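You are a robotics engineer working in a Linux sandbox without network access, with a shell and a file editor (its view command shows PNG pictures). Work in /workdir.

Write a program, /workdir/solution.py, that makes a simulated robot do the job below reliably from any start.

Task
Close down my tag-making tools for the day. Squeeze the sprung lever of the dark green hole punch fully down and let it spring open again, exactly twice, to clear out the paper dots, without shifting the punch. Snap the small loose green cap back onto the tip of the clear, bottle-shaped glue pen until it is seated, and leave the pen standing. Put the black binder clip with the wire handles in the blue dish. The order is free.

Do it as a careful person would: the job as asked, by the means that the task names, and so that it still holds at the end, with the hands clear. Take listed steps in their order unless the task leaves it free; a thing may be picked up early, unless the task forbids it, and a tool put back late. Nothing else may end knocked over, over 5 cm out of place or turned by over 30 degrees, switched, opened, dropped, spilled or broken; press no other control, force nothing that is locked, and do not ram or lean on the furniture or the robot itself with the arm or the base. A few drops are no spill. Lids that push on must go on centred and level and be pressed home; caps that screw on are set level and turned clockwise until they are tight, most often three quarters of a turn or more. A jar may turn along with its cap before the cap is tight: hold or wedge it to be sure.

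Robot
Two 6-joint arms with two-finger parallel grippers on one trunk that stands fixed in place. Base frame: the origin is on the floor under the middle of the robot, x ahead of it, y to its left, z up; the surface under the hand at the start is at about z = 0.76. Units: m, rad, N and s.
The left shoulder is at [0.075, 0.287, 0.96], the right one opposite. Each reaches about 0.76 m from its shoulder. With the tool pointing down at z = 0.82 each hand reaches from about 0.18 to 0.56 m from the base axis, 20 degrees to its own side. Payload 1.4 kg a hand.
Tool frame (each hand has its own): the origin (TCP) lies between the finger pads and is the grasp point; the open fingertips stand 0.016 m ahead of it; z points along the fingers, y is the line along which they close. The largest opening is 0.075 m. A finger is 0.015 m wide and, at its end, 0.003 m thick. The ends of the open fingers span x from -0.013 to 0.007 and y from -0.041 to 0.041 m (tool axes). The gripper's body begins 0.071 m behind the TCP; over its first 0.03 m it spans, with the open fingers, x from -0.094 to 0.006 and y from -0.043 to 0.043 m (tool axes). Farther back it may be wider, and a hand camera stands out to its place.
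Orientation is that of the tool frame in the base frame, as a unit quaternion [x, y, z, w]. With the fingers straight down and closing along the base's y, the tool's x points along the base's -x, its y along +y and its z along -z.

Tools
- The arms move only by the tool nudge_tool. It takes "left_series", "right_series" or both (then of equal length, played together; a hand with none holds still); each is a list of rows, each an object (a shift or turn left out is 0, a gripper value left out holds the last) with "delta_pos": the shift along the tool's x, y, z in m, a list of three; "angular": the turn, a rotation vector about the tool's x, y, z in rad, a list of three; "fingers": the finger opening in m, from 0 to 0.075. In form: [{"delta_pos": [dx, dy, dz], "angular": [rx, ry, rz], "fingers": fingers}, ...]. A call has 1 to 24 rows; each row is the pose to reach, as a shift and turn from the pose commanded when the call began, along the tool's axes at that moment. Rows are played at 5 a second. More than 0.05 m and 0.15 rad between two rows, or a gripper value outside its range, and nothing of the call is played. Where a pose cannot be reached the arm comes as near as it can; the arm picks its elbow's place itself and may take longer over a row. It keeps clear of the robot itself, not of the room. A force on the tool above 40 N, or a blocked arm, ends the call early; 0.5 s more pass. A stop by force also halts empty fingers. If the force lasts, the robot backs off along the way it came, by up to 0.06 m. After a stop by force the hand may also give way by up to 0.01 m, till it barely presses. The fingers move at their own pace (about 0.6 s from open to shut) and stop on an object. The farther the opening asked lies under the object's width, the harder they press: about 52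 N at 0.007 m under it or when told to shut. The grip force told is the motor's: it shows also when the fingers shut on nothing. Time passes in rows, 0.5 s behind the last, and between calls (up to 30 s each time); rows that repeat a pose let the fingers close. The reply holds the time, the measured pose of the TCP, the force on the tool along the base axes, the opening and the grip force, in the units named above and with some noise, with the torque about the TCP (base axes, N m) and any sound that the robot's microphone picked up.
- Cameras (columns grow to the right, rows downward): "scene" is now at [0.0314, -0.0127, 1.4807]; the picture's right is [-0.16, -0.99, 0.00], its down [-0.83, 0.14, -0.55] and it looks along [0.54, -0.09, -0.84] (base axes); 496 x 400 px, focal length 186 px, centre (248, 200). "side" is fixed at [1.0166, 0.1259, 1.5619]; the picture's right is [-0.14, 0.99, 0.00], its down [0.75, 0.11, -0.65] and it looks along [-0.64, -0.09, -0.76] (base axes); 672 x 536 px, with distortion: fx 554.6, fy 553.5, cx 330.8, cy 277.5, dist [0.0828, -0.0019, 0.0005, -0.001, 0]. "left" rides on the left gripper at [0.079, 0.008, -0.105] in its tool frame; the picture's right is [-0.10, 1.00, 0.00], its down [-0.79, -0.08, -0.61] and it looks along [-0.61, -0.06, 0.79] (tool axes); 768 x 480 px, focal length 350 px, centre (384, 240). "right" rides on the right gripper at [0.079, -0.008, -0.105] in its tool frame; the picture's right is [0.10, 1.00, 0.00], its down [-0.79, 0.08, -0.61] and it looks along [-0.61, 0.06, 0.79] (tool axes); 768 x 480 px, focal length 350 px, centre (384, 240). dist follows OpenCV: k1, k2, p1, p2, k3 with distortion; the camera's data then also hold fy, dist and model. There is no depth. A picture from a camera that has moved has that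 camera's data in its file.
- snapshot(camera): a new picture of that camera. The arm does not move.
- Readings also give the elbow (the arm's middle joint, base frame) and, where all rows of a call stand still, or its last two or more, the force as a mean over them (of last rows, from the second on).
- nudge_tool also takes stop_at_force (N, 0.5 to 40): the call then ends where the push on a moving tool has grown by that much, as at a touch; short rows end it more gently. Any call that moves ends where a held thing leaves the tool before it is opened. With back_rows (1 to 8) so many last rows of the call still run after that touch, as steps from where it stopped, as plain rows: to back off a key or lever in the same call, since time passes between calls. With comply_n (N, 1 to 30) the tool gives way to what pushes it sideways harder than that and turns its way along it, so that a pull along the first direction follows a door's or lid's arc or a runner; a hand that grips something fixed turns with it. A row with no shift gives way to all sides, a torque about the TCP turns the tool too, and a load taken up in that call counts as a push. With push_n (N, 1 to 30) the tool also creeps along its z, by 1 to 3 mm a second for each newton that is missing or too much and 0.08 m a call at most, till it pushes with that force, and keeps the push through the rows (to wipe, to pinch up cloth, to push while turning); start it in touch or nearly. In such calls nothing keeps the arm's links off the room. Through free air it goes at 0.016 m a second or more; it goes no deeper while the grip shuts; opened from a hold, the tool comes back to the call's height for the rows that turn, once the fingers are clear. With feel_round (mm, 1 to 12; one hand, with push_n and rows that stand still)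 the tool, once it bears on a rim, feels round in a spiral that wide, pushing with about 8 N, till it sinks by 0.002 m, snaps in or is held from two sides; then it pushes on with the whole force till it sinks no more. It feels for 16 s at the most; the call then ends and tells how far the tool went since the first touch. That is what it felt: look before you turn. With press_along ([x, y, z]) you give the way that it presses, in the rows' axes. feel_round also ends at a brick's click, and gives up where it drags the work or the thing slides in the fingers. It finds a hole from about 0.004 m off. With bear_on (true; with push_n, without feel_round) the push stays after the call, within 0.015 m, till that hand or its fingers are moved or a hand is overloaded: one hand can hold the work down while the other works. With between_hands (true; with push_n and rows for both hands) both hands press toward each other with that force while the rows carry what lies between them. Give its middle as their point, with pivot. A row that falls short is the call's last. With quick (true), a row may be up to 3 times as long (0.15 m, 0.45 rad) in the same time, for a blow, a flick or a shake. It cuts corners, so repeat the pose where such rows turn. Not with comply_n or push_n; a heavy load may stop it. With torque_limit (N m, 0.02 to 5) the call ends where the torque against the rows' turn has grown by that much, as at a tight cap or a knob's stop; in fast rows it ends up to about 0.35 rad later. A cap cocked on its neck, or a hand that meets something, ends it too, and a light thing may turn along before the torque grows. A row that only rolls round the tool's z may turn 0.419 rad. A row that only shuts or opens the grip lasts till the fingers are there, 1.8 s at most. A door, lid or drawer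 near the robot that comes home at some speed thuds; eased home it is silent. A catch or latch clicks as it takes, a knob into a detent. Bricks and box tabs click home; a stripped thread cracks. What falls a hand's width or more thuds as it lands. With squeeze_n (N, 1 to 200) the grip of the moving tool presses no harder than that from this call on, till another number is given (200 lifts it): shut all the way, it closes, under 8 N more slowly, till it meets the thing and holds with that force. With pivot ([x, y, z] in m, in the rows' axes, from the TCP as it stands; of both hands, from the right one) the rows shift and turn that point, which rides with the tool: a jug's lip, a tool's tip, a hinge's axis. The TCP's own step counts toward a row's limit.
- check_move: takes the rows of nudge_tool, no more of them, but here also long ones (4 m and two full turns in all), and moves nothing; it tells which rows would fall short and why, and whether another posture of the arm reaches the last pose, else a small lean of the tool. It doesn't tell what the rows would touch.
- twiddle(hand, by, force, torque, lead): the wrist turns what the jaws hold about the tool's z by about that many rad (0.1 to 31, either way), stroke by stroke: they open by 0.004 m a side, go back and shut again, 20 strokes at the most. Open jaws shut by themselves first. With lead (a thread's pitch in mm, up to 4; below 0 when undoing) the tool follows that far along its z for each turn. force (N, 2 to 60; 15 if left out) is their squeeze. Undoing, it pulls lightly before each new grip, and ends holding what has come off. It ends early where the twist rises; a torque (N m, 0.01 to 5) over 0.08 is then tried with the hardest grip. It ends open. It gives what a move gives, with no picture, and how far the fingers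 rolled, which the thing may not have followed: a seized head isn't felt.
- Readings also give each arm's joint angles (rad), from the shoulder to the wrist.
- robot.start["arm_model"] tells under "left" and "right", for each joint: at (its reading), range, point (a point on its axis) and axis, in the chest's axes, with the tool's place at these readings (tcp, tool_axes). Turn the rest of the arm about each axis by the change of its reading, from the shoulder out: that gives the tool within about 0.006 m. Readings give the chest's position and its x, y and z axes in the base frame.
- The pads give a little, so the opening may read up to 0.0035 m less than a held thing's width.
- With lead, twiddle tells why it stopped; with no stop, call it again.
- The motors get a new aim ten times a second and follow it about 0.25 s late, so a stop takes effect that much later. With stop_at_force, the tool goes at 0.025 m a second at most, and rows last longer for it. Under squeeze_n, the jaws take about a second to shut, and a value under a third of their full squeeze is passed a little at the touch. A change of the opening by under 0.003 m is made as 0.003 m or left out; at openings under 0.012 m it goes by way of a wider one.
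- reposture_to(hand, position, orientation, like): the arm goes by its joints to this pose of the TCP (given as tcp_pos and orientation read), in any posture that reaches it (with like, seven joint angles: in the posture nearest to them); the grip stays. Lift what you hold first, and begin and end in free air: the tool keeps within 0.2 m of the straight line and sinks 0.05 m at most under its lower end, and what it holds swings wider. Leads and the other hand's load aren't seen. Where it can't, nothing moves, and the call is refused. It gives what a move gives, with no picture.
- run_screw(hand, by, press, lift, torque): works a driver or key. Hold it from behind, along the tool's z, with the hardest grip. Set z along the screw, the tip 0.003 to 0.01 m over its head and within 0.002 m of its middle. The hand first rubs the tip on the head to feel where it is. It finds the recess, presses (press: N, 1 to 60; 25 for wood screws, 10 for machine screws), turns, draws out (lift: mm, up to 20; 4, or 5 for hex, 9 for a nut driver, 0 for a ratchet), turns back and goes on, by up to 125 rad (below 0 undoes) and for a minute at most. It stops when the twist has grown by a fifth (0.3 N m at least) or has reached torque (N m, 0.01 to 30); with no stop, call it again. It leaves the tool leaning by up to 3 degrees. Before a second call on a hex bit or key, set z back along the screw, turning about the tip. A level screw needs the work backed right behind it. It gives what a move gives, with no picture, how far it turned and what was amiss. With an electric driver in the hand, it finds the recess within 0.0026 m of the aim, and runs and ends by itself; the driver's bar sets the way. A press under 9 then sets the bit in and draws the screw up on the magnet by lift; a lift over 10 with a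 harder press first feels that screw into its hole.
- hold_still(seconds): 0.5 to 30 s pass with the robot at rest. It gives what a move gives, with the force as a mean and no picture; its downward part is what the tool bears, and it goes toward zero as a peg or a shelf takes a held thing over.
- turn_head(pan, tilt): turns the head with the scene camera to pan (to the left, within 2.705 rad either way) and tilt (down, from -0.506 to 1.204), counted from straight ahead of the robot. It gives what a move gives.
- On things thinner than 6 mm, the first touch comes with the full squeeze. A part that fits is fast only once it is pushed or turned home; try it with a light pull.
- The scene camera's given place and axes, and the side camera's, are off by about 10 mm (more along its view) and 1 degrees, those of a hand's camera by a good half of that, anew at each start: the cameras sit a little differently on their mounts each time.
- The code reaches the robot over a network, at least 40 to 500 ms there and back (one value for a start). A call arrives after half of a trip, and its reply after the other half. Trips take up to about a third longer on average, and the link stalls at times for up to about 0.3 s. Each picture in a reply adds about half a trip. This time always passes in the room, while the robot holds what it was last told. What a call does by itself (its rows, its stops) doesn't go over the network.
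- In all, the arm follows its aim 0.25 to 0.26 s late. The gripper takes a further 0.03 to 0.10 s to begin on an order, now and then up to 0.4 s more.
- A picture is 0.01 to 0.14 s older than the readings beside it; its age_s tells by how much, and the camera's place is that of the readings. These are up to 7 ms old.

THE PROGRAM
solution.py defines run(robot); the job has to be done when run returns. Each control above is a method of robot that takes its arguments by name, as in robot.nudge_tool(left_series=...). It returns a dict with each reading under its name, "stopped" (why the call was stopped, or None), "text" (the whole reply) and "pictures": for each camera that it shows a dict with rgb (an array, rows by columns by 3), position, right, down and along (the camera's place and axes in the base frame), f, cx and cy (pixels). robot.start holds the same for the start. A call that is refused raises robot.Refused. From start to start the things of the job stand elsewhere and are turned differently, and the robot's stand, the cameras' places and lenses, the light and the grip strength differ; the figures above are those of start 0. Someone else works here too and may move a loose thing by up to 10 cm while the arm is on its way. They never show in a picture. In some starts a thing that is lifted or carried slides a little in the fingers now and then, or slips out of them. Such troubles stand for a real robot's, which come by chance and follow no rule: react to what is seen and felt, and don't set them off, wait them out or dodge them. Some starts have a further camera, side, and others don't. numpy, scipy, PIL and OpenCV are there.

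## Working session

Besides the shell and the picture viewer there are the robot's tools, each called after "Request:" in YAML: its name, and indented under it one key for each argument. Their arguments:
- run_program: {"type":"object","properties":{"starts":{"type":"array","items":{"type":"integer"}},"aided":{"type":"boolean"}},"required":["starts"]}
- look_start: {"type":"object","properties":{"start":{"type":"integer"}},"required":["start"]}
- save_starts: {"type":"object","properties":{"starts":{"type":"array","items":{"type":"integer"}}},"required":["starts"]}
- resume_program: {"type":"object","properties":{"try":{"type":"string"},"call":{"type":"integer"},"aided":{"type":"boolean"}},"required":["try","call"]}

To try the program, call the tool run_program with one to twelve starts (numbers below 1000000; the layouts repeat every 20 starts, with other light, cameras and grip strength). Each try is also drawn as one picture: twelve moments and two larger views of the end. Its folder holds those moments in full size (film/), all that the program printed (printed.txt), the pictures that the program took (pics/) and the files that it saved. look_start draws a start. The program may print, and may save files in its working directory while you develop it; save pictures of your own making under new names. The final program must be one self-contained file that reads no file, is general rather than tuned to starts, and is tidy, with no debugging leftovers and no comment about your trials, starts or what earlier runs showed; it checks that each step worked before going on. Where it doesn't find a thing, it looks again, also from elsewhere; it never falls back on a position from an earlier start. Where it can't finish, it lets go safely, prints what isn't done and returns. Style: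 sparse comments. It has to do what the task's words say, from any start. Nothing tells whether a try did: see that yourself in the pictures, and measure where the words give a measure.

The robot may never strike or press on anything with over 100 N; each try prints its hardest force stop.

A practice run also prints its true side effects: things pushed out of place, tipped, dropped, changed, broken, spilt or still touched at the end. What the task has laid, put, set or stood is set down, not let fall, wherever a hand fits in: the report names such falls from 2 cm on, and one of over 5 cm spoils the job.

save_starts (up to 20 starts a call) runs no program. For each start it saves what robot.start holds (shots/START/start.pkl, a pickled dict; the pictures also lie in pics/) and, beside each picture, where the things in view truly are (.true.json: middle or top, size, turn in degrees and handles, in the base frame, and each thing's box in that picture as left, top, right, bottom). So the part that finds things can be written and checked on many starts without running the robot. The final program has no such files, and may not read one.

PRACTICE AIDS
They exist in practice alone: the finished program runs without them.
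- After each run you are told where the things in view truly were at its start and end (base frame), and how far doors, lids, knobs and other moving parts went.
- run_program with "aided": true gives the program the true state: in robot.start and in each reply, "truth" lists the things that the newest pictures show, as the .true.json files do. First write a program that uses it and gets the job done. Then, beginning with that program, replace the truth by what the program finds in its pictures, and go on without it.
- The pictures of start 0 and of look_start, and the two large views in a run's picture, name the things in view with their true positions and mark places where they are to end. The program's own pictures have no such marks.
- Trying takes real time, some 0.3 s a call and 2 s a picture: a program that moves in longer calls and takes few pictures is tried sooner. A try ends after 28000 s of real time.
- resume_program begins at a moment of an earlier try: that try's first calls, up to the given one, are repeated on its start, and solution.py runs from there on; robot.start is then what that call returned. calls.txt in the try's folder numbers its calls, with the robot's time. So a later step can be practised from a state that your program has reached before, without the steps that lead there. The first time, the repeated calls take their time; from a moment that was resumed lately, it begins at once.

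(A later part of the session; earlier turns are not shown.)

```bash
cd /workdir; cat > tools_list.py <<'E'
import json,glob,pickle,sys
import numpy as np
key=['punch lever','one-hole punch','glue pen','cap of the glue pen','binder clip','blue sorting dish']
for s in sorted(int(x.split('/')[1]) for x in glob.glob('shots/*')):
    T={}
    for f in glob.glob(f'shots/{s}/pics/*.true.json'):
        for t in json.load(open(f))['things']: T[t['name']]=t
    d=pickle.load(open(f'shots/{s}/start.pkl','rb'))
    print('==',s,list(d['pictures']),d['left_tcp_pos'],d['right_tcp_pos'],d['head pan, tilt'],d['chest position'], [ (round(p['f']),p['rgb'].shape[:2], 'dist' in p) for p in d['pictures'].values()])
    for k in key:
        t=T.get(k)
        if t: print('   ',k,{a:b for a,b in t.items() if a not in('name','box','moves','shut_open','now')})
        else: print('   ',k,None)
    if len(sys.argv)>1: print('   others',[(k,T[k]['centre']) for k in T if k not in key])
E
python3 tools_list.py
```

```text
== 0 ['scene', 'right', 'left', 'side'] [0.2609, 0.08, 0.9842] [0.3043, -0.1351, 0.985] [-0.162, 0.991] [-0.0, 0.0001, 0.9601] [(186, (400, 496), False), (350, (480, 768), False), (350, (480, 768), False), (555, (536, 672), True)]
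    punch lever {'centre': [0.333, -0.191, 0.81], 'axis': [0.71, 0.71, 0.0], 'pivot': [0.296, -0.155, 0.794]}
    one-hole punch {'centre': [0.322, -0.18, 0.78], 'size': [0.05, 0.1, 0.04], 'yaw': -135.0, 'tilt': 0, 'foot_top_z': [0.76, 0.8]}
    glue pen {'centre': [0.382, -0.062, 0.817], 'size': [0.036, 0.029, 0.114], 'yaw': -58.0, 'tilt': 0, 'foot_top_z': [0.76, 0.873]}
    cap of the glue pen {'centre': [0.481, -0.014, 0.769], 'size': [0.014, 0.014, 0.019], 'yaw': -135.0, 'tilt': 0, 'foot_top_z': [0.76, 0.779]}
    binder clip {'centre': [0.433, 0.09, 0.768], 'size': [0.032, 0.053, 0.017], 'yaw': 45.0, 'tilt': 0, 'foot_top_z': [0.76, 0.777]}
    blue sorting dish {'centre': [0.722, 0.173, 0.776], 'size': [0.112, 0.109, 0.033], 'yaw': -109.0, 'tilt': 0, 'foot_top_z': [0.76, 0.793]}
== 1 ['scene', 'right', 'left', 'side'] [0.2392, 0.1308, 1.034] [0.258, -0.0922, 1.0248] [-0.068, 0.948] [-0.0, -0.0001, 0.96] [(193, (400, 496), False), (350, (480, 768), False), (350, (480, 768), False), (632, (536, 672), True)]
    punch lever {'centre': [0.333, -0.12, 0.81], 'axis': [0.71, 0.71, 0.0], 'pivot': [0.296, -0.084, 0.794]}
    one-hole punch {'centre': [0.322, -0.11, 0.78], 'size': [0.05, 0.1, 0.04], 'yaw': -135.0, 'tilt': 0, 'foot_top_z': [0.76, 0.8]}
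    glue pen {'centre': [0.479, -0.064, 0.817], 'size': [0.036, 0.029, 0.114], 'yaw': 123.0, 'tilt': 0, 'foot_top_z': [0.76, 0.873]}
    cap of the glue pen {'centre': [0.481, 0.057, 0.769], 'size': [0.014, 0.014, 0.019], 'yaw': -135.0, 'tilt': 0, 'foot_top_z': [0.76, 0.779]}
    binder clip {'centre': [0.483, 0.199, 0.768], 'size': [0.032, 0.053, 0.017], 'yaw': 127.0, 'tilt': 0, 'foot_top_z': [0.76, 0.777]}
    blue sorting dish {'centre': [0.547, 0.121, 0.776], 'size': [0.112, 0.109, 0.033], 'yaw': -53.0, 'tilt': 0, 'foot_top_z': [0.76, 0.793]}
== 2 ['scene', 'right', 'left', 'side'] [0.2472, 0.1141, 1.0308] [0.3143, -0.1089, 0.985] [-0.009, 0.941] [0.0, -0.0001, 0.9601] [(247, (400, 496), False), (350, (480, 768), False), (350, (480, 768), False), (624, (536, 672), True)]
    punch lever {'centre': [0.297, -0.156, 0.81], 'axis': [0.71, 0.71, 0.0], 'pivot': [0.261, -0.12, 0.794]}
    one-hole punch {'centre': [0.286, -0.145, 0.78], 'size': [0.05, 0.1, 0.04], 'yaw': -135.0, 'tilt': 0, 'foot_top_z': [0.76, 0.8]}
    glue pen {'centre': [0.387, 0.057, 0.817], 'size': [0.036, 0.029, 0.114], 'yaw': -159.0, 'tilt': 0, 'foot_top_z': [0.76, 0.873]}
    cap of the glue pen {'centre': [0.445, 0.021, 0.769], 'size': [0.014, 0.014, 0.019], 'yaw': -135.0, 'tilt': 0, 'foot_top_z': [0.76, 0.779]}
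    binder clip {'centre': [0.5, 0.138, 0.768], 'size': [0.032, 0.053, 0.017], 'yaw': 18.0, 'tilt': 0, 'foot_top_z': [0.76, 0.777]}
    blue sorting dish {'centre': [0.615, 0.086, 0.776], 'size': [0.112, 0.109, 0.033], 'yaw': 20.0, 'tilt': 0, 'foot_top_z': [0.76, 0.793]}
== 3 ['scene', 'right', 'left', 'side'] [0.2482, 0.113, 1.0261] [0.3109, -0.1226, 0.9851] [-0.117, 0.956] [0.0001, 0.0, 0.9599] [(235, (400, 496), False), (350, (480, 768), False), (350, (480, 768), False), (661, (536, 672), True)]
    punch lever {'centre': [0.262, -0.191, 0.81], 'axis': [0.71, 0.71, 0.0], 'pivot': [0.226, -0.155, 0.794]}
    one-hole punch {'centre': [0.251, -0.18, 0.78], 'size': [0.05, 0.1, 0.04], 'yaw': -135.0, 'tilt': 0, 'foot_top_z': [0.76, 0.8]}
    glue pen {'centre': [0.438, -0.061, 0.817], 'size': [0.036, 0.029, 0.114], 'yaw': -107.0, 'tilt': 0, 'foot_top_z': [0.76, 0.873]}
    cap of the glue pen {'centre': [0.41, -0.014, 0.769], 'size': [0.014, 0.014, 0.019], 'yaw': -135.0, 'tilt': 0, 'foot_top_z': [0.76, 0.779]}
    binder clip {'centre': [0.351, 0.071, 0.768], 'size': [0.032, 0.053, 0.017], 'yaw': -72.0, 'tilt': 0, 'foot_top_z': [0.76, 0.777]}
    blue sorting dish {'centre': [0.535, 0.25, 0.776], 'size': [0.112, 0.109, 0.033], 'yaw': -57.0, 'tilt': 0, 'foot_top_z': [0.76, 0.793]}
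== 4 ['scene', 'right', 'left', 'side'] [0.2905, 0.1663, 1.0093] [0.2607, -0.0844, 0.9843] [0.339, 0.901] [-0.0001, 0.0001, 0.96] [(216, (400, 496), False), (350, (480, 768), False), (350, (480, 768), False), (646, (536, 672), True)]
    punch lever {'centre': [0.333, -0.12, 0.81], 'axis': [0.71, 0.71, 0.0], 'pivot': [0.296, -0.084, 0.794]}
    one-hole punch {'centre': [0.322, -0.11, 0.78], 'size': [0.05, 0.1, 0.04], 'yaw': -135.0, 'tilt': 0, 'foot_top_z': [0.76, 0.8]}
    glue pen {'centre': [0.413, -0.072, 0.817], 'size': [0.036, 0.029, 0.114], 'yaw': -169.0, 'tilt': 0, 'foot_top_z': [0.76, 0.873]}
    cap of the glue pen {'centre': [0.481, 0.057, 0.769], 'size': [0.014, 0.014, 0.019], 'yaw': -135.0, 'tilt': 0, 'foot_top_z': [0.76, 0.779]}
    binder clip {'centre': [0.589, 0.025, 0.768], 'size': [0.032, 0.053, 0.017], 'yaw': -161.0, 'tilt': 0, 'foot_top_z': [0.76, 0.777]}
    blue sorting dish {'centre': [0.642, 0.354, 0.776], 'size': [0.112, 0.109, 0.033], 'yaw': 28.0, 'tilt': 0, 'foot_top_z': [0.76, 0.793]}
== 5 ['scene', 'right', 'left', 'side'] [0.3052, 0.1358, 0.9849] [0.2635, -0.0761, 0.9849] [0.024, 1.091] [0.0001, 0.0, 0.96] [(189, (400, 496), False), (350, (480, 768), False), (350, (480, 768), False), (726, (536, 672), True)]
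    punch lever {'centre': [0.297, -0.156, 0.81], 'axis': [0.71, 0.71, 0.0], 'pivot': [0.261, -0.119, 0.794]}
    one-hole punch {'centre': [0.286, -0.145, 0.78], 'size': [0.05, 0.1, 0.04], 'yaw': -135.0, 'tilt': 0, 'foot_top_z': [0.76, 0.8]}
    glue pen {'centre': [0.313, -0.044, 0.817], 'size': [0.036, 0.029, 0.114], 'yaw': -103.0, 'tilt': 0, 'foot_top_z': [0.76, 0.873]}
    cap of the glue pen {'centre': [0.445, 0.021, 0.769], 'size': [0.014, 0.014, 0.019], 'yaw': -135.0, 'tilt': 0, 'foot_top_z': [0.76, 0.779]}
    binder clip {'centre': [0.467, 0.087, 0.768], 'size': [0.032, 0.053, 0.017], 'yaw': 22.0, 'tilt': 0, 'foot_top_z': [0.76, 0.777]}
    blue sorting dish {'centre': [0.641, 0.234, 0.776], 'size': [0.112, 0.109, 0.033], 'yaw': 15.0, 'tilt': 0, 'foot_top_z': [0.76, 0.793]}
== 6 ['scene', 'right', 'left', 'side'] [0.3112, 0.1196, 0.9858] [0.314, -0.1151, 0.9852] [-0.222, 1.065] [0.0001, 0.0, 0.9601] [(213, (400, 496), False), (350, (480, 768), False), (350, (480, 768), False), (658, (536, 672), True)]
    punch lever {'centre': [0.262, -0.191, 0.81], 'axis': [0.71, 0.71, 0.0], 'pivot': [0.226, -0.155, 0.794]}
    one-hole punch {'centre': [0.251, -0.18, 0.78], 'size': [0.05, 0.1, 0.04], 'yaw': -135.0, 'tilt': 0, 'foot_top_z': [0.76, 0.8]}
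    glue pen {'centre': [0.342, 0.013, 0.817], 'size': [0.036, 0.029, 0.114], 'yaw': 3.0, 'tilt': 0, 'foot_top_z': [0.76, 0.873]}
    cap of the glue pen {'centre': [0.41, -0.014, 0.769], 'size': [0.014, 0.014, 0.019], 'yaw': -135.0, 'tilt': 0, 'foot_top_z': [0.76, 0.779]}
    binder clip {'centre': [0.357, 0.117, 0.768], 'size': [0.032, 0.053, 0.017], 'yaw': 119.0, 'tilt': 0, 'foot_top_z': [0.76, 0.777]}
    blue sorting dish {'centre': [0.651, 0.216, 0.776], 'size': [0.112, 0.109, 0.033], 'yaw': 72.0, 'tilt': 0, 'foot_top_z': [0.76, 0.793]}
== 7 ['scene', 'right', 'left', 'side'] [0.3088, 0.1244, 0.9855] [0.3106, -0.1182, 0.9853] [0.197, 1.089] [-0.0, -0.0, 0.9602] [(246, (400, 496), False), (350, (480, 768), False), (350, (480, 768), False), (635, (536, 672), True)]
    punch lever {'centre': [0.297, -0.156, 0.81], 'axis': [0.71, 0.71, 0.0], 'pivot': [0.261, -0.12, 0.794]}
    one-hole punch {'centre': [0.286, -0.145, 0.78], 'size': [0.05, 0.1, 0.04], 'yaw': -135.0, 'tilt': 0, 'foot_top_z': [0.76, 0.8]}
    glue pen {'centre': [0.463, -0.035, 0.817], 'size': [0.036, 0.029, 0.114], 'yaw': 15.0, 'tilt': 0, 'foot_top_z': [0.76, 0.873]}
    cap of the glue pen {'centre': [0.445, 0.021, 0.769], 'size': [0.014, 0.014, 0.019], 'yaw': -135.0, 'tilt': 0, 'foot_top_z': [0.76, 0.779]}
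    binder clip {'centre': [0.538, 0.12, 0.768], 'size': [0.032, 0.053, 0.017], 'yaw': 128.0, 'tilt': 0, 'foot_top_z': [0.76, 0.777]}
    blue sorting dish {'centre': [0.66, 0.204, 0.776], 'size': [0.112, 0.109, 0.033], 'yaw': -37.0, 'tilt': 0, 'foot_top_z': [0.76, 0.793]}
== 8 ['scene', 'right', 'left', 'side'] [0.2973, 0.1554, 0.9849] [0.2664, -0.4589, 0.9833] [0.079, 1.009] [0.0001, 0.0002, 0.9601] [(202, (400, 496), False), (350, (480, 768), False), (350, (480, 768), False), (634, (536, 672), True)]
    punch lever {'centre': [0.333, -0.191, 0.81], 'axis': [0.71, 0.71, 0.0], 'pivot': [0.296, -0.155, 0.794]}
    one-hole punch None
    glue pen {'centre': [0.545, -0.042, 0.817], 'size': [0.036, 0.029, 0.114], 'yaw': 165.0, 'tilt': 0, 'foot_top_z': [0.76, 0.873]}
    cap of the glue pen {'centre': [0.481, -0.014, 0.769], 'size': [0.014, 0.014, 0.019], 'yaw': -135.0, 'tilt': 0, 'foot_top_z': [0.76, 0.779]}
    binder clip {'centre': [0.482, 0.156, 0.768], 'size': [0.032, 0.053, 0.017], 'yaw': 96.0, 'tilt': 0, 'foot_top_z': [0.76, 0.777]}
    blue sorting dish {'centre': [0.629, 0.198, 0.776], 'size': [0.112, 0.109, 0.033], 'yaw': 54.0, 'tilt': 0, 'foot_top_z': [0.76, 0.793]}
== 9 ['scene', 'right', 'left', 'side'] [0.3045, 0.1398, 0.9852] [0.2668, -0.4581, 0.9826] [-0.264, 1.058] [-0.0, -0.0, 0.9599] [(221, (400, 496), False), (350, (480, 768), False), (350, (480, 768), False), (720, (536, 672), True)]
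    punch lever {'centre': [0.333, -0.191, 0.81], 'axis': [0.71, 0.71, 0.0], 'pivot': [0.296, -0.155, 0.794]}
    one-hole punch {'centre': [0.322, -0.18, 0.78], 'size': [0.05, 0.1, 0.04], 'yaw': -135.0, 'tilt': 0, 'foot_top_z': [0.76, 0.8]}
    glue pen {'centre': [0.351, 0.012, 0.817], 'size': [0.036, 0.029, 0.114], 'yaw': -33.0, 'tilt': 0, 'foot_top_z': [0.76, 0.873]}
    cap of the glue pen {'centre': [0.481, -0.014, 0.769], 'size': [0.014, 0.014, 0.019], 'yaw': -135.0, 'tilt': 0, 'foot_top_z': [0.76, 0.779]}
    binder clip {'centre': [0.591, 0.062, 0.768], 'size': [0.032, 0.053, 0.017], 'yaw': 40.0, 'tilt': 0, 'foot_top_z': [0.76, 0.777]}
    blue sorting dish {'centre': [0.639, 0.205, 0.776], 'size': [0.112, 0.109, 0.033], 'yaw': 36.0, 'tilt': 0, 'foot_top_z': [0.76, 0.793]}
== 10 ['scene', 'right', 'left', 'side'] [0.2981, 0.1474, 0.9849] [0.2651, -0.4553, 0.9815] [-0.047, 0.953] [0.0, -0.0001, 0.9598] [(258, (400, 496), False), (350, (480, 768), False), (350, (480, 768), False), (699, (536, 672), True)]
    punch lever {'centre': [0.333, -0.191, 0.81], 'axis': [0.71, 0.71, 0.0], 'pivot': [0.296, -0.155, 0.794]}
    one-hole punch {'centre': [0.322, -0.18, 0.78], 'size': [0.05, 0.1, 0.04], 'yaw': -135.0, 'tilt': 0, 'foot_top_z': [0.76, 0.8]}
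    glue pen {'centre': [0.525, 0.03, 0.817], 'size': [0.036, 0.029, 0.114], 'yaw': -136.0, 'tilt': 0, 'foot_top_z': [0.76, 0.873]}
    cap of the glue pen {'centre': [0.481, -0.014, 0.769], 'size': [0.014, 0.014, 0.019], 'yaw': -135.0, 'tilt': 0, 'foot_top_z': [0.76, 0.779]}
    binder clip {'centre': [0.573, 0.057, 0.768], 'size': [0.032, 0.053, 0.017], 'yaw': 51.0, 'tilt': 0, 'foot_top_z': [0.76, 0.777]}
    blue sorting dish {'centre': [0.595, 0.177, 0.776], 'size': [0.112, 0.109, 0.033], 'yaw': -57.0, 'tilt': 0, 'foot_top_z': [0.76, 0.793]}
== 11 ['scene', 'right', 'left', 'side'] [0.2565, 0.0904, 1.0074] [0.2995, -0.1409, 0.9852] [-0.326, 0.841] [0.0, 0.0001, 0.9601] [(192, (400, 496), False), (350, (480, 768), False), (350, (480, 768), False), (575, (536, 672), True)]
    punch lever {'centre': [0.333, -0.191, 0.81], 'axis': [0.71, 0.71, 0.0], 'pivot': [0.296, -0.155, 0.794]}
    one-hole punch {'centre': [0.322, -0.18, 0.78], 'size': [0.05, 0.1, 0.04], 'yaw': -135.0, 'tilt': 0, 'foot_top_z': [0.76, 0.8]}
    glue pen {'centre': [0.484, -0.078, 0.817], 'size': [0.036, 0.029, 0.114], 'yaw': -177.0, 'tilt': 0, 'foot_top_z': [0.76, 0.873]}
    cap of the glue pen {'centre': [0.481, -0.014, 0.769], 'size': [0.014, 0.014, 0.019], 'yaw': -135.0, 'tilt': 0, 'foot_top_z': [0.76, 0.779]}
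    binder clip {'centre': [0.452, 0.066, 0.768], 'size': [0.032, 0.053, 0.017], 'yaw': -134.0, 'tilt': 0, 'foot_top_z': [0.76, 0.777]}
    blue sorting dish {'centre': [0.532, 0.134, 0.776], 'size': [0.112, 0.109, 0.033], 'yaw': 154.0, 'tilt': 0, 'foot_top_z': [0.76, 0.793]}
== 12 ['scene', 'right', 'left', 'side'] [0.255, 0.0938, 1.0278] [0.3243, -0.2259, 0.9849] [0.003, 1.019] [-0.0001, 0.0, 0.96] [(250, (400, 496), False), (350, (480, 768), False), (350, (480, 768), False), (662, (536, 672), True)]
    punch lever {'centre': [0.262, -0.191, 0.81], 'axis': [0.71, 0.71, 0.0], 'pivot': [0.226, -0.155, 0.794]}
    one-hole punch {'centre': [0.251, -0.18, 0.78], 'size': [0.05, 0.1, 0.04], 'yaw': -135.0, 'tilt': 0, 'foot_top_z': [0.76, 0.8]}
    glue pen {'centre': [0.347, -0.17, 0.817], 'size': [0.036, 0.029, 0.114], 'yaw': 0.0, 'tilt': 0, 'foot_top_z': [0.76, 0.873]}
    cap of the glue pen {'centre': [0.41, -0.014, 0.769], 'size': [0.014, 0.014, 0.019], 'yaw': -135.0, 'tilt': 0, 'foot_top_z': [0.76, 0.779]}
    binder clip {'centre': [0.546, 0.045, 0.768], 'size': [0.032, 0.053, 0.017], 'yaw': -134.0, 'tilt': 0, 'foot_top_z': [0.76, 0.777]}
    blue sorting dish {'centre': [0.537, 0.198, 0.776], 'size': [0.112, 0.109, 0.033], 'yaw': -37.0, 'tilt': 0, 'foot_top_z': [0.76, 0.793]}
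== 13 ['scene', 'right', 'left', 'side'] [0.3172, 0.1027, 0.9859] [0.2991, -0.1461, 1.0165] [-0.063, 1.012] [-0.0001, -0.0, 0.9599] [(248, (400, 496), False), (350, (480, 768), False), (350, (480, 768), False), (664, (536, 672), True)]
    punch lever {'centre': [0.297, -0.226, 0.81], 'axis': [0.71, 0.71, 0.0], 'pivot': [0.261, -0.19, 0.794]}
    one-hole punch {'centre': [0.286, -0.216, 0.78], 'size': [0.05, 0.1, 0.04], 'yaw': -135.0, 'tilt': 0, 'foot_top_z': [0.76, 0.8]}
    glue pen {'centre': [0.385, -0.194, 0.817], 'size': [0.036, 0.029, 0.114], 'yaw': 170.0, 'tilt': 0, 'foot_top_z': [0.76, 0.873]}
    cap of the glue pen {'centre': [0.445, -0.049, 0.769], 'size': [0.014, 0.014, 0.019], 'yaw': -135.0, 'tilt': 0, 'foot_top_z': [0.76, 0.779]}
    binder clip {'centre': [0.503, 0.148, 0.768], 'size': [0.032, 0.053, 0.017], 'yaw': -91.0, 'tilt': 0, 'foot_top_z': [0.76, 0.777]}
    blue sorting dish {'centre': [0.643, 0.127, 0.776], 'size': [0.112, 0.109, 0.033], 'yaw': 49.0, 'tilt': 0, 'foot_top_z': [0.76, 0.793]}
== 14 ['scene', 'right', 'left', 'side'] [0.2926, 0.1585, 0.9846] [0.2768, -0.4414, 0.9829] [-0.012, 1.0] [-0.0001, -0.0001, 0.9601] [(196, (400, 496), False), (350, (480, 768), False), (350, (480, 768), False), (726, (536, 672), True)]
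    punch lever {'centre': [0.333, -0.12, 0.81], 'axis': [0.71, 0.71, 0.0], 'pivot': [0.296, -0.084, 0.794]}
    one-hole punch {'centre': [0.322, -0.11, 0.78], 'size': [0.05, 0.1, 0.04], 'yaw': -135.0, 'tilt': 0, 'foot_top_z': [0.76, 0.8]}
    glue pen {'centre': [0.557, 0.014, 0.817], 'size': [0.036, 0.029, 0.114], 'yaw': -157.0, 'tilt': 0, 'foot_top_z': [0.76, 0.873]}
    cap of the glue pen {'centre': [0.481, 0.057, 0.769], 'size': [0.014, 0.014, 0.019], 'yaw': -135.0, 'tilt': 0, 'foot_top_z': [0.76, 0.779]}
    binder clip {'centre': [0.409, 0.108, 0.768], 'size': [0.032, 0.053, 0.017], 'yaw': -82.0, 'tilt': 0, 'foot_top_z': [0.76, 0.777]}
    blue sorting dish {'centre': [0.566, 0.215, 0.776], 'size': [0.112, 0.109, 0.033], 'yaw': -118.0, 'tilt': 0, 'foot_top_z': [0.76, 0.793]}
== 15 ['scene', 'right', 'left', 'side'] [0.3017, 0.1441, 0.985] [0.2754, -0.4501, 0.9829] [-0.204, 0.88] [0.0001, 0.0002, 0.9599] [(197, (400, 496), False), (350, (480, 768), False), (350, (480, 768), False), (557, (536, 672), True)]
    punch lever {'centre': [0.57, -0.15, 0.81], 'axis': [0.0, 1.0, 0.0], 'pivot': [0.519, -0.15, 0.794]}
    one-hole punch {'centre': [0.555, -0.15, 0.78], 'size': [0.05, 0.1, 0.04], 'yaw': -90.0, 'tilt': 0, 'foot_top_z': [0.76, 0.8]}
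    glue pen {'centre': [0.42, -0.022, 0.817], 'size': [0.036, 0.029, 0.114], 'yaw': 6.0, 'tilt': 0, 'foot_top_z': [0.76, 0.873]}
    cap of the glue pen {'centre': [0.55, 0.08, 0.769], 'size': [0.014, 0.014, 0.019], 'yaw': -90.0, 'tilt': 0, 'foot_top_z': [0.76, 0.779]}
    binder clip {'centre': [0.451, 0.147, 0.768], 'size': [0.032, 0.053, 0.017], 'yaw': 57.0, 'tilt': 0, 'foot_top_z': [0.76, 0.777]}
    blue sorting dish {'centre': [0.623, 0.196, 0.776], 'size': [0.112, 0.109, 0.033], 'yaw': -10.0, 'tilt': 0, 'foot_top_z': [0.76, 0.793]}
== 16 ['scene', 'right', 'left', 'side'] [0.2984, 0.1537, 0.985] [0.3111, -0.1218, 0.9849] [-0.023, 1.002] [-0.0, 0.0, 0.96] [(219, (400, 496), False), (350, (480, 768), False), (350, (480, 768), False), (611, (536, 672), True)]
    punch lever {'centre': [0.297, -0.156, 0.81], 'axis': [0.71, 0.71, 0.0], 'pivot': [0.261, -0.119, 0.794]}
    one-hole punch {'centre': [0.286, -0.145, 0.78], 'size': [0.05, 0.1, 0.04], 'yaw': -135.0, 'tilt': 0, 'foot_top_z': [0.76, 0.8]}
    glue pen {'centre': [0.324, -0.02, 0.817], 'size': [0.036, 0.029, 0.114], 'yaw': 79.0, 'tilt': 0, 'foot_top_z': [0.76, 0.873]}
    cap of the glue pen {'centre': [0.445, 0.021, 0.769], 'size': [0.014, 0.014, 0.019], 'yaw': -135.0, 'tilt': 0, 'foot_top_z': [0.76, 0.779]}
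    binder clip {'centre': [0.575, 0.052, 0.768], 'size': [0.032, 0.053, 0.017], 'yaw': 49.0, 'tilt': 0, 'foot_top_z': [0.76, 0.777]}
    blue sorting dish {'centre': [0.489, 0.164, 0.776], 'size': [0.112, 0.109, 0.033], 'yaw': -102.0, 'tilt': 0, 'foot_top_z': [0.76, 0.793]}
== 17 ['scene', 'right', 'left', 'side'] [0.3065, 0.2521, 0.9845] [0.2636, -0.0732, 0.9854] [0.316, 1.08] [-0.0, 0.0, 0.9598] [(245, (400, 496), False), (350, (480, 768), False), (350, (480, 768), False), (704, (536, 672), True)]
    punch lever {'centre': [0.297, -0.085, 0.81], 'axis': [0.71, 0.71, 0.0], 'pivot': [0.261, -0.049, 0.794]}
    one-hole punch {'centre': [0.286, -0.074, 0.78], 'size': [0.05, 0.1, 0.04], 'yaw': -135.0, 'tilt': 0, 'foot_top_z': [0.76, 0.8]}
    glue pen {'centre': [0.365, 0.066, 0.817], 'size': [0.036, 0.029, 0.114], 'yaw': -98.0, 'tilt': 0, 'foot_top_z': [0.76, 0.873]}
    cap of the glue pen {'centre': [0.445, 0.092, 0.769], 'size': [0.014, 0.014, 0.019], 'yaw': -135.0, 'tilt': 0, 'foot_top_z': [0.76, 0.779]}
    binder clip {'centre': [0.644, 0.193, 0.768], 'size': [0.032, 0.053, 0.017], 'yaw': 85.0, 'tilt': 0, 'foot_top_z': [0.76, 0.777]}
    blue sorting dish {'centre': [0.545, 0.284, 0.776], 'size': [0.112, 0.109, 0.033], 'yaw': -149.0, 'tilt': 0, 'foot_top_z': [0.76, 0.793]}
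== 18 ['scene', 'right', 'left', 'side'] [0.3085, 0.2464, 0.9844] [0.2647, -0.0664, 0.9857] [0.415, 1.018] [-0.0, 0.0001, 0.9599] [(255, (400, 496), False), (350, (480, 768), False), (350, (480, 768), False), (726, (536, 672), True)]
    punch lever {'centre': [0.297, -0.085, 0.81], 'axis': [0.71, 0.71, 0.0], 'pivot': [0.261, -0.049, 0.794]}
    one-hole punch {'centre': [0.286, -0.074, 0.78], 'size': [0.05, 0.1, 0.04], 'yaw': -135.0, 'tilt': 0, 'foot_top_z': [0.76, 0.8]}
    glue pen {'centre': [0.455, 0.021, 0.817], 'size': [0.036, 0.029, 0.114], 'yaw': -166.0, 'tilt': 0, 'foot_top_z': [0.76, 0.873]}
    cap of the glue pen {'centre': [0.445, 0.092, 0.769], 'size': [0.014, 0.014, 0.019], 'yaw': -135.0, 'tilt': 0, 'foot_top_z': [0.76, 0.779]}
    binder clip {'centre': [0.39, 0.163, 0.768], 'size': [0.032, 0.053, 0.017], 'yaw': -33.0, 'tilt': 0, 'foot_top_z': [0.76, 0.777]}
    blue sorting dish {'centre': [0.666, 0.378, 0.776], 'size': [0.112, 0.109, 0.033], 'yaw': -180.0, 'tilt': 0, 'foot_top_z': [0.76, 0.793]}
== 19 ['scene', 'right', 'left', 'side'] [0.2609, 0.0777, 1.0138] [0.3311, -0.2145, 0.9853] [-0.105, 0.892] [-0.0002, 0.0003, 0.9602] [(233, (400, 496), False), (350, (480, 768), False), (350, (480, 768), False), (613, (536, 672), True)]
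    punch lever {'centre': [0.333, -0.191, 0.81], 'axis': [0.71, 0.71, 0.0], 'pivot': [0.296, -0.155, 0.794]}
    one-hole punch {'centre': [0.322, -0.18, 0.78], 'size': [0.05, 0.1, 0.04], 'yaw': -135.0, 'tilt': 0, 'foot_top_z': [0.76, 0.8]}
    glue pen {'centre': [0.462, -0.144, 0.817], 'size': [0.036, 0.029, 0.114], 'yaw': 3.0, 'tilt': 0, 'foot_top_z': [0.76, 0.873]}
    cap of the glue pen {'centre': [0.481, -0.014, 0.769], 'size': [0.014, 0.014, 0.019], 'yaw': -135.0, 'tilt': 0, 'foot_top_z': [0.76, 0.779]}
    binder clip {'centre': [0.526, 0.082, 0.768], 'size': [0.032, 0.053, 0.017], 'yaw': 74.0, 'tilt': 0, 'foot_top_z': [0.76, 0.777]}
    blue sorting dish {'centre': [0.614, 0.158, 0.776], 'size': [0.112, 0.109, 0.033], 'yaw': 48.0, 'tilt': 0, 'foot_top_z': [0.76, 0.793]}
```

```bash
cd /workdir; mkdir -p v; cat > mont.py <<'E'
import sys,cv2,numpy as np
def mont(imgs,cols,w=None,labels=None):
    out=[]
    for i,im in enumerate(imgs):
        if isinstance(im,str): im=cv2.imread(im)
        if w: im=cv2.resize(im,(w,int(im.shape[0]*w/im.shape[1])),interpolation=cv2.INTER_AREA if w<im.shape[1] else cv2.INTER_CUBIC)
        im=im.copy()
        if labels: cv2.putText(im,str(labels[i]),(4,16),0,0.5,(0,255,255),1)
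        out.append(im)
    H=max(i.shape[0] for i in out);W=max(i.shape[1] for i in out)
    rows=(len(out)+cols-1)//cols
    M=np.zeros((rows*H,cols*W,3),np.uint8)
    for i,im in enumerate(out):
        M[i//cols*H:i//cols*H+im.shape[0],i%cols*W:i%cols*W+im.shape[1]]=im
    return M
if __name__=='__main__':
    fs=sys.argv[4:]
    cv2.imwrite(sys.argv[1],mont(fs,int(sys.argv[2]),int(sys.argv[3]),[f.replace('pics/','')[-28:] for f in fs]))
E
python3 mont.py v/a.png 3 560 shots/{1,2,3,4,8,12,13,15,18}/pics/000_side.png; python3 mont.py v/b.png 3 560 shots/{1,2,3,4,8,12,13,15,18}/pics/000_left.png
```

```text
(no output)
```

View /workdir/v/a.png

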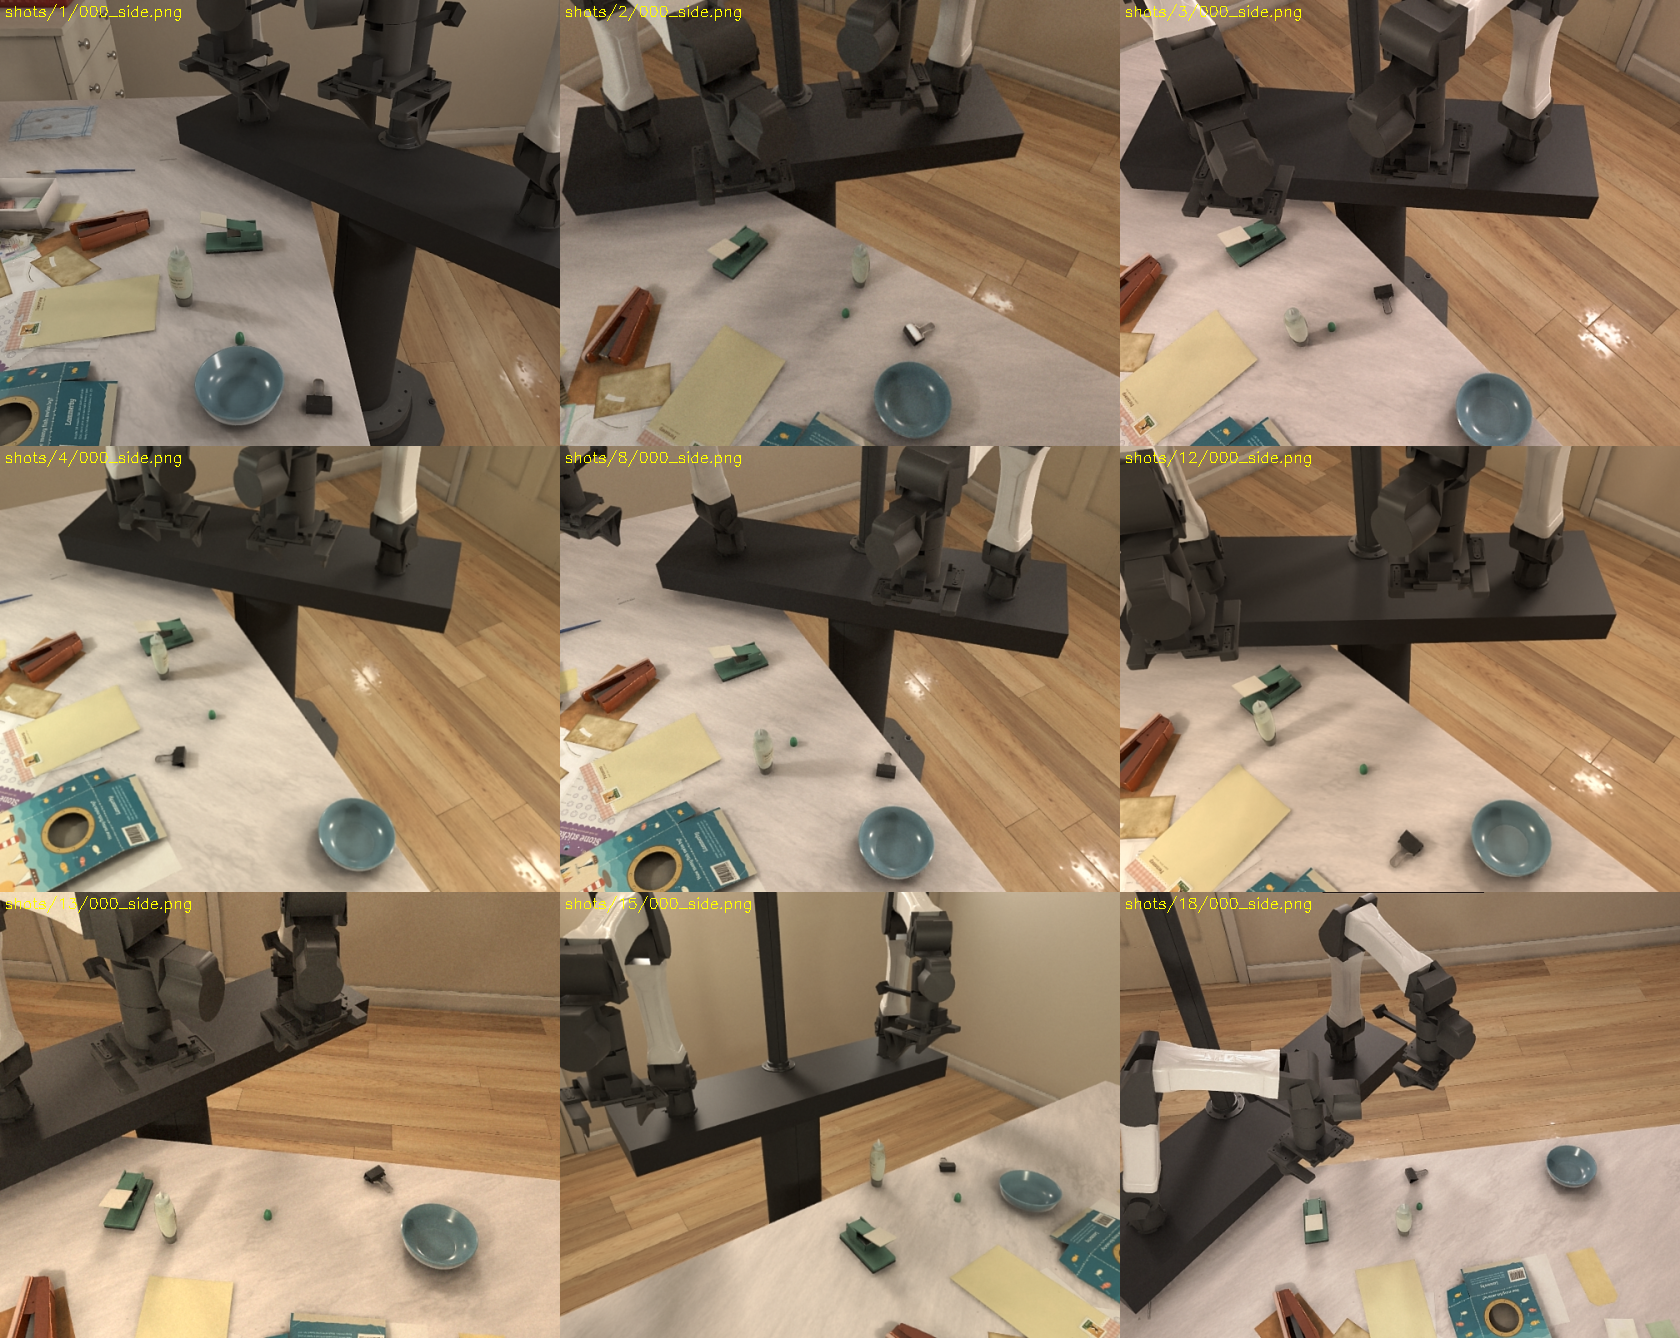

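View /workdir/v/b.png

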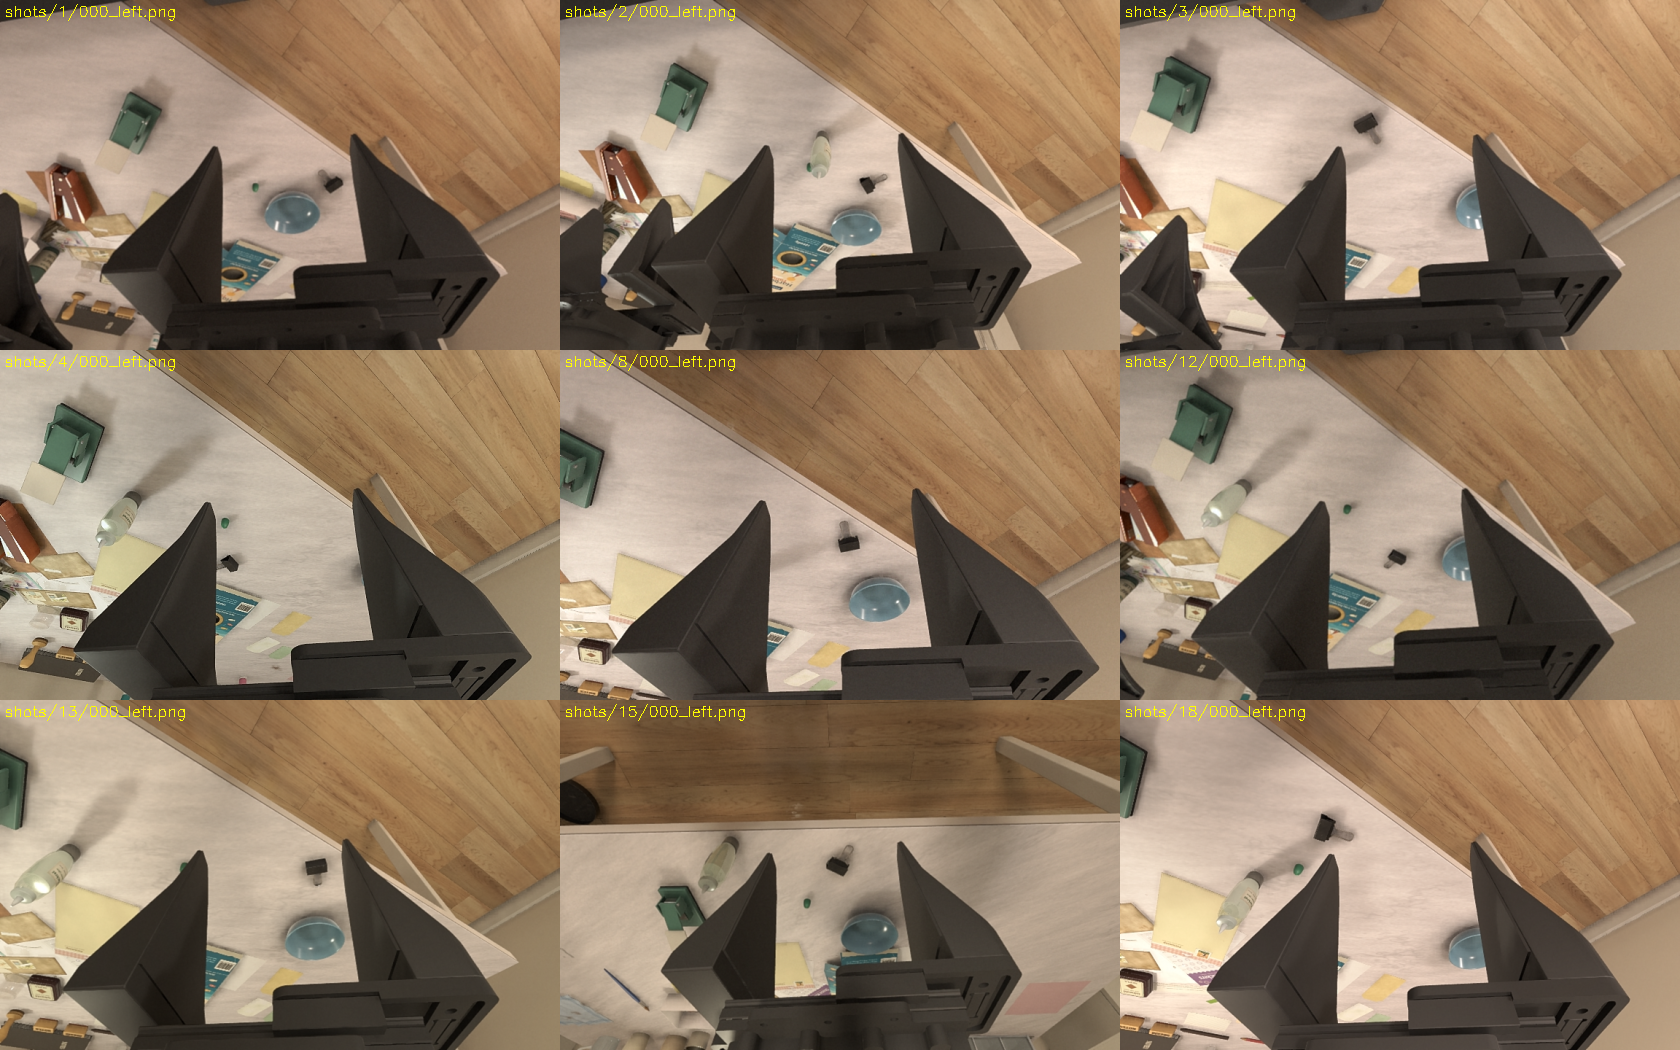

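```bash
cd /workdir; mkdir -p dev; cat > dev/base.py <<'E'
import numpy as np, cv2, pickle, os
from scipy.spatial.transform import Rotation as Rot

def rotv(v): return Rot.from_rotvec(v).as_matrix()
def logr(R): return Rot.from_matrix(R).as_rotvec()
def unit(v):
    v=np.asarray(v,float); return v/np.linalg.norm(v)
DOWN=np.diag([-1.,1,-1])
def aim(yaw,pitch=0.,roll=0.):
    """Tool pointing down, leaning by pitch towards heading yaw."""
    return rotv([0,0,yaw])@rotv([0,-pitch,0])@DOWN@rotv([0,0,roll])

class Kin:
    def __init__(s,m,chest=(0,0,0.96)):
        k=[i for i in range(7) if np.linalg.norm(m['axis'][i])>0.5]; s.k=k
        s.q0=np.array(m['at'])[k]; s.lim=np.array(m['range'])[k]
        s.p=np.array(m['point'])[k]+chest; s.a=np.array([unit(a) for a in np.array(m['axis'])[k]])
        s.t=np.array(m['tcp'])+chest; s.R=Rot.from_matrix(np.array(m['tool_axes']).T).as_matrix()
    def fk(s,q,full=False):
        R=np.eye(3);t=np.zeros(3);P=[];A=[]
        Rs=Rot.from_rotvec(s.a*(q-s.q0)[:,None]).as_matrix()
        for i in range(6):
            P.append(R@s.p[i]+t);A.append(R@s.a[i])
            t=t+R@(s.p[i]-Rs[i]@s.p[i]);R=R@Rs[i]
        p=R@s.t+t
        if full: return p,R@s.R,np.array(P),np.array(A)
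        return p,R@s.R
    def jac(s,q):
        p,R,P,A=s.fk(q,True)
        return p,R,np.vstack([np.cross(A,p-P).T,A.T])
    def ik(s,p,R,q=None,margin=0.0):
        q=s.q0.copy() if q is None else q.copy()
        for _ in range(60):
            pp,RR,J=s.jac(q)
            e=np.r_[p-pp,0.3*logr(R@RR.T)];J[3:]*=0.3
            if np.linalg.norm(e)<2e-4: break
            d=J.T@np.linalg.solve(J@J.T+1e-4*np.eye(6),e)
            d*=min(1,0.4/np.abs(d).max())
            q=np.clip(q+d,s.lim[:,0]+margin,s.lim[:,1]-margin)
        return q,np.linalg.norm(e)

class Bot:
    def __init__(s,robot):
        s.r=robot;s.last=robot.start;s.log=[]
        s.kin={h:Kin(robot.start['arm_model'][h]) for h in('left','right')} if 'arm_model' in robot.start else None
        s.cmd={h:s.pose(h) for h in('left','right')}
        s.keep('start',{},robot.start)
    def keep(s,name,kw,r):
        s.log.append((name,kw,r,{h:(p.copy(),R.copy()) for h,(p,R) in s.cmd.items()}))
        s.last=r
        return r
    def save(s): pickle.dump(s.log,open('log.pkl','wb'))
    def pose(s,h):
        return np.array(s.last[h+'_tcp_pos']),Rot.from_quat(s.last[h+'_orientation']).as_matrix()
    def q(s,h): return np.array(s.last[h+'_joint angles'])[[0,1,3,4,5,6]]
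    def call(s,name,**kw):
        r=getattr(s.r,name)(**kw); return s.keep(name,kw,r)
    def go(s,h,p,R=None,fingers=None,step=0.04,astep=0.13,hold=0,**kw):
        p0,R0=s.cmd[h]; p=np.array(p,float); R=R0 if R is None else R
        w=logr(R0.T@R)
        n=max(1,int(np.ceil(max(np.linalg.norm(p-p0)/step,np.linalg.norm(w)/astep))))
        poses=[(p0+(p-p0)*i/n,R0@rotv(w*i/n)) for i in range(1,n+1)]+[(p,R)]*hold
        while poses:
            part,poses=poses[:24],poses[24:]
            pc,Rc=s.cmd[h]
            rows=[dict(delta_pos=(Rc.T@(a-pc)).tolist(),angular=logr(Rc.T@B).tolist()) for a,B in part]
            if fingers is not None:
                for r in rows: r['fingers']=fingers
            s.cmd[h]=part[-1]
            r=s.call('nudge_tool',**{h+'_series':rows},**kw)
            if r['stopped']:
                print('STOP',r['stopped']); s.cmd[h]=s.pose(h); break
        return r
    def show(s,h,tag=''):
        p,R=s.pose(h);pc,Rc=s.cmd[h]
        print(f"{len(s.log)-1} {tag} t={s.last['t']:.1f} {h} p={p.round(4)} dp={((p-pc)*1000).round(1)} dR={np.degrees(logr(R@Rc.T)).round(1)} F={s.last[h+'_force']} w={s.last[h+'_width']} g={s.last[h+'_grasp_force']} q={s.q(h)} pics={list(s.last.get('pictures',{}))}")
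    def truth(s):
        T={}
        for l in s.log:
            for t in l[2].get('truth',[]) or []:
                T[t['name']]=t
        return T
E
cat > dev/exp1.py <<'E'
def run(robot):
    b=Bot(robot)
    print(os.getcwd(), type(robot.start.get('truth')))
    try:
        print(str(robot.start.get('truth'))[:600])
        p,R=b.cmd['left']
        b.go('left',[0.28,0.25,0.98],aim(0)); b.show('left'); print(b.last['text'])
        r=b.call('snapshot',camera='left'); print(r['text']); print(r.keys())
        r=b.call('snapshot',camera='scene')
        # views of the punch
        h='right'
        c=np.array([0.322,-0.18,0.79])
        for p,R in [([0.32,-0.18,0.88],aim(0.3,0.0)),([0.31,-0.19,0.87],aim(0.8,0.5)),([0.32,-0.18,0.87],aim(-0.8,0.0))]:
            b.go(h,p,R); b.show(h); b.call('snapshot',camera=h)
        b.go(h,[0.3,-0.25,0.95],aim(0,0)); b.show(h)
        b.go(h,[0.3,-0.4,0.95],aim(0,0)); b.show(h)
        h='left'
        for p,R in [([0.43,0.09,0.92],aim(-0.5,0.)),([0.43,0.09,0.80],aim(-0.5,0.)),([0.48,-0.01,0.82],aim(-0.6,0.0)),([0.475,-0.01,0.80],aim(-0.6,0.5)),([0.45,0.03,0.92],aim(-0.8,0.5)),([0.382,-0.062,0.92],aim(-0.8,0.0)),([0.382,-0.062,0.90],aim(-0.8,0.0)),([0.37,-0.05,0.90],aim(-0.8,0.7)),([0.36,-0.04,0.95],aim(-0.8,0.3)),([0.65,0.18,0.88],aim(-0.2,0.6))]:
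            b.go(h,p,R); b.show(h); b.call('snapshot',camera=h)
    finally:
        b.save()
E
cat dev/base.py dev/exp1.py > solution.py
```

```text
(no output)
```

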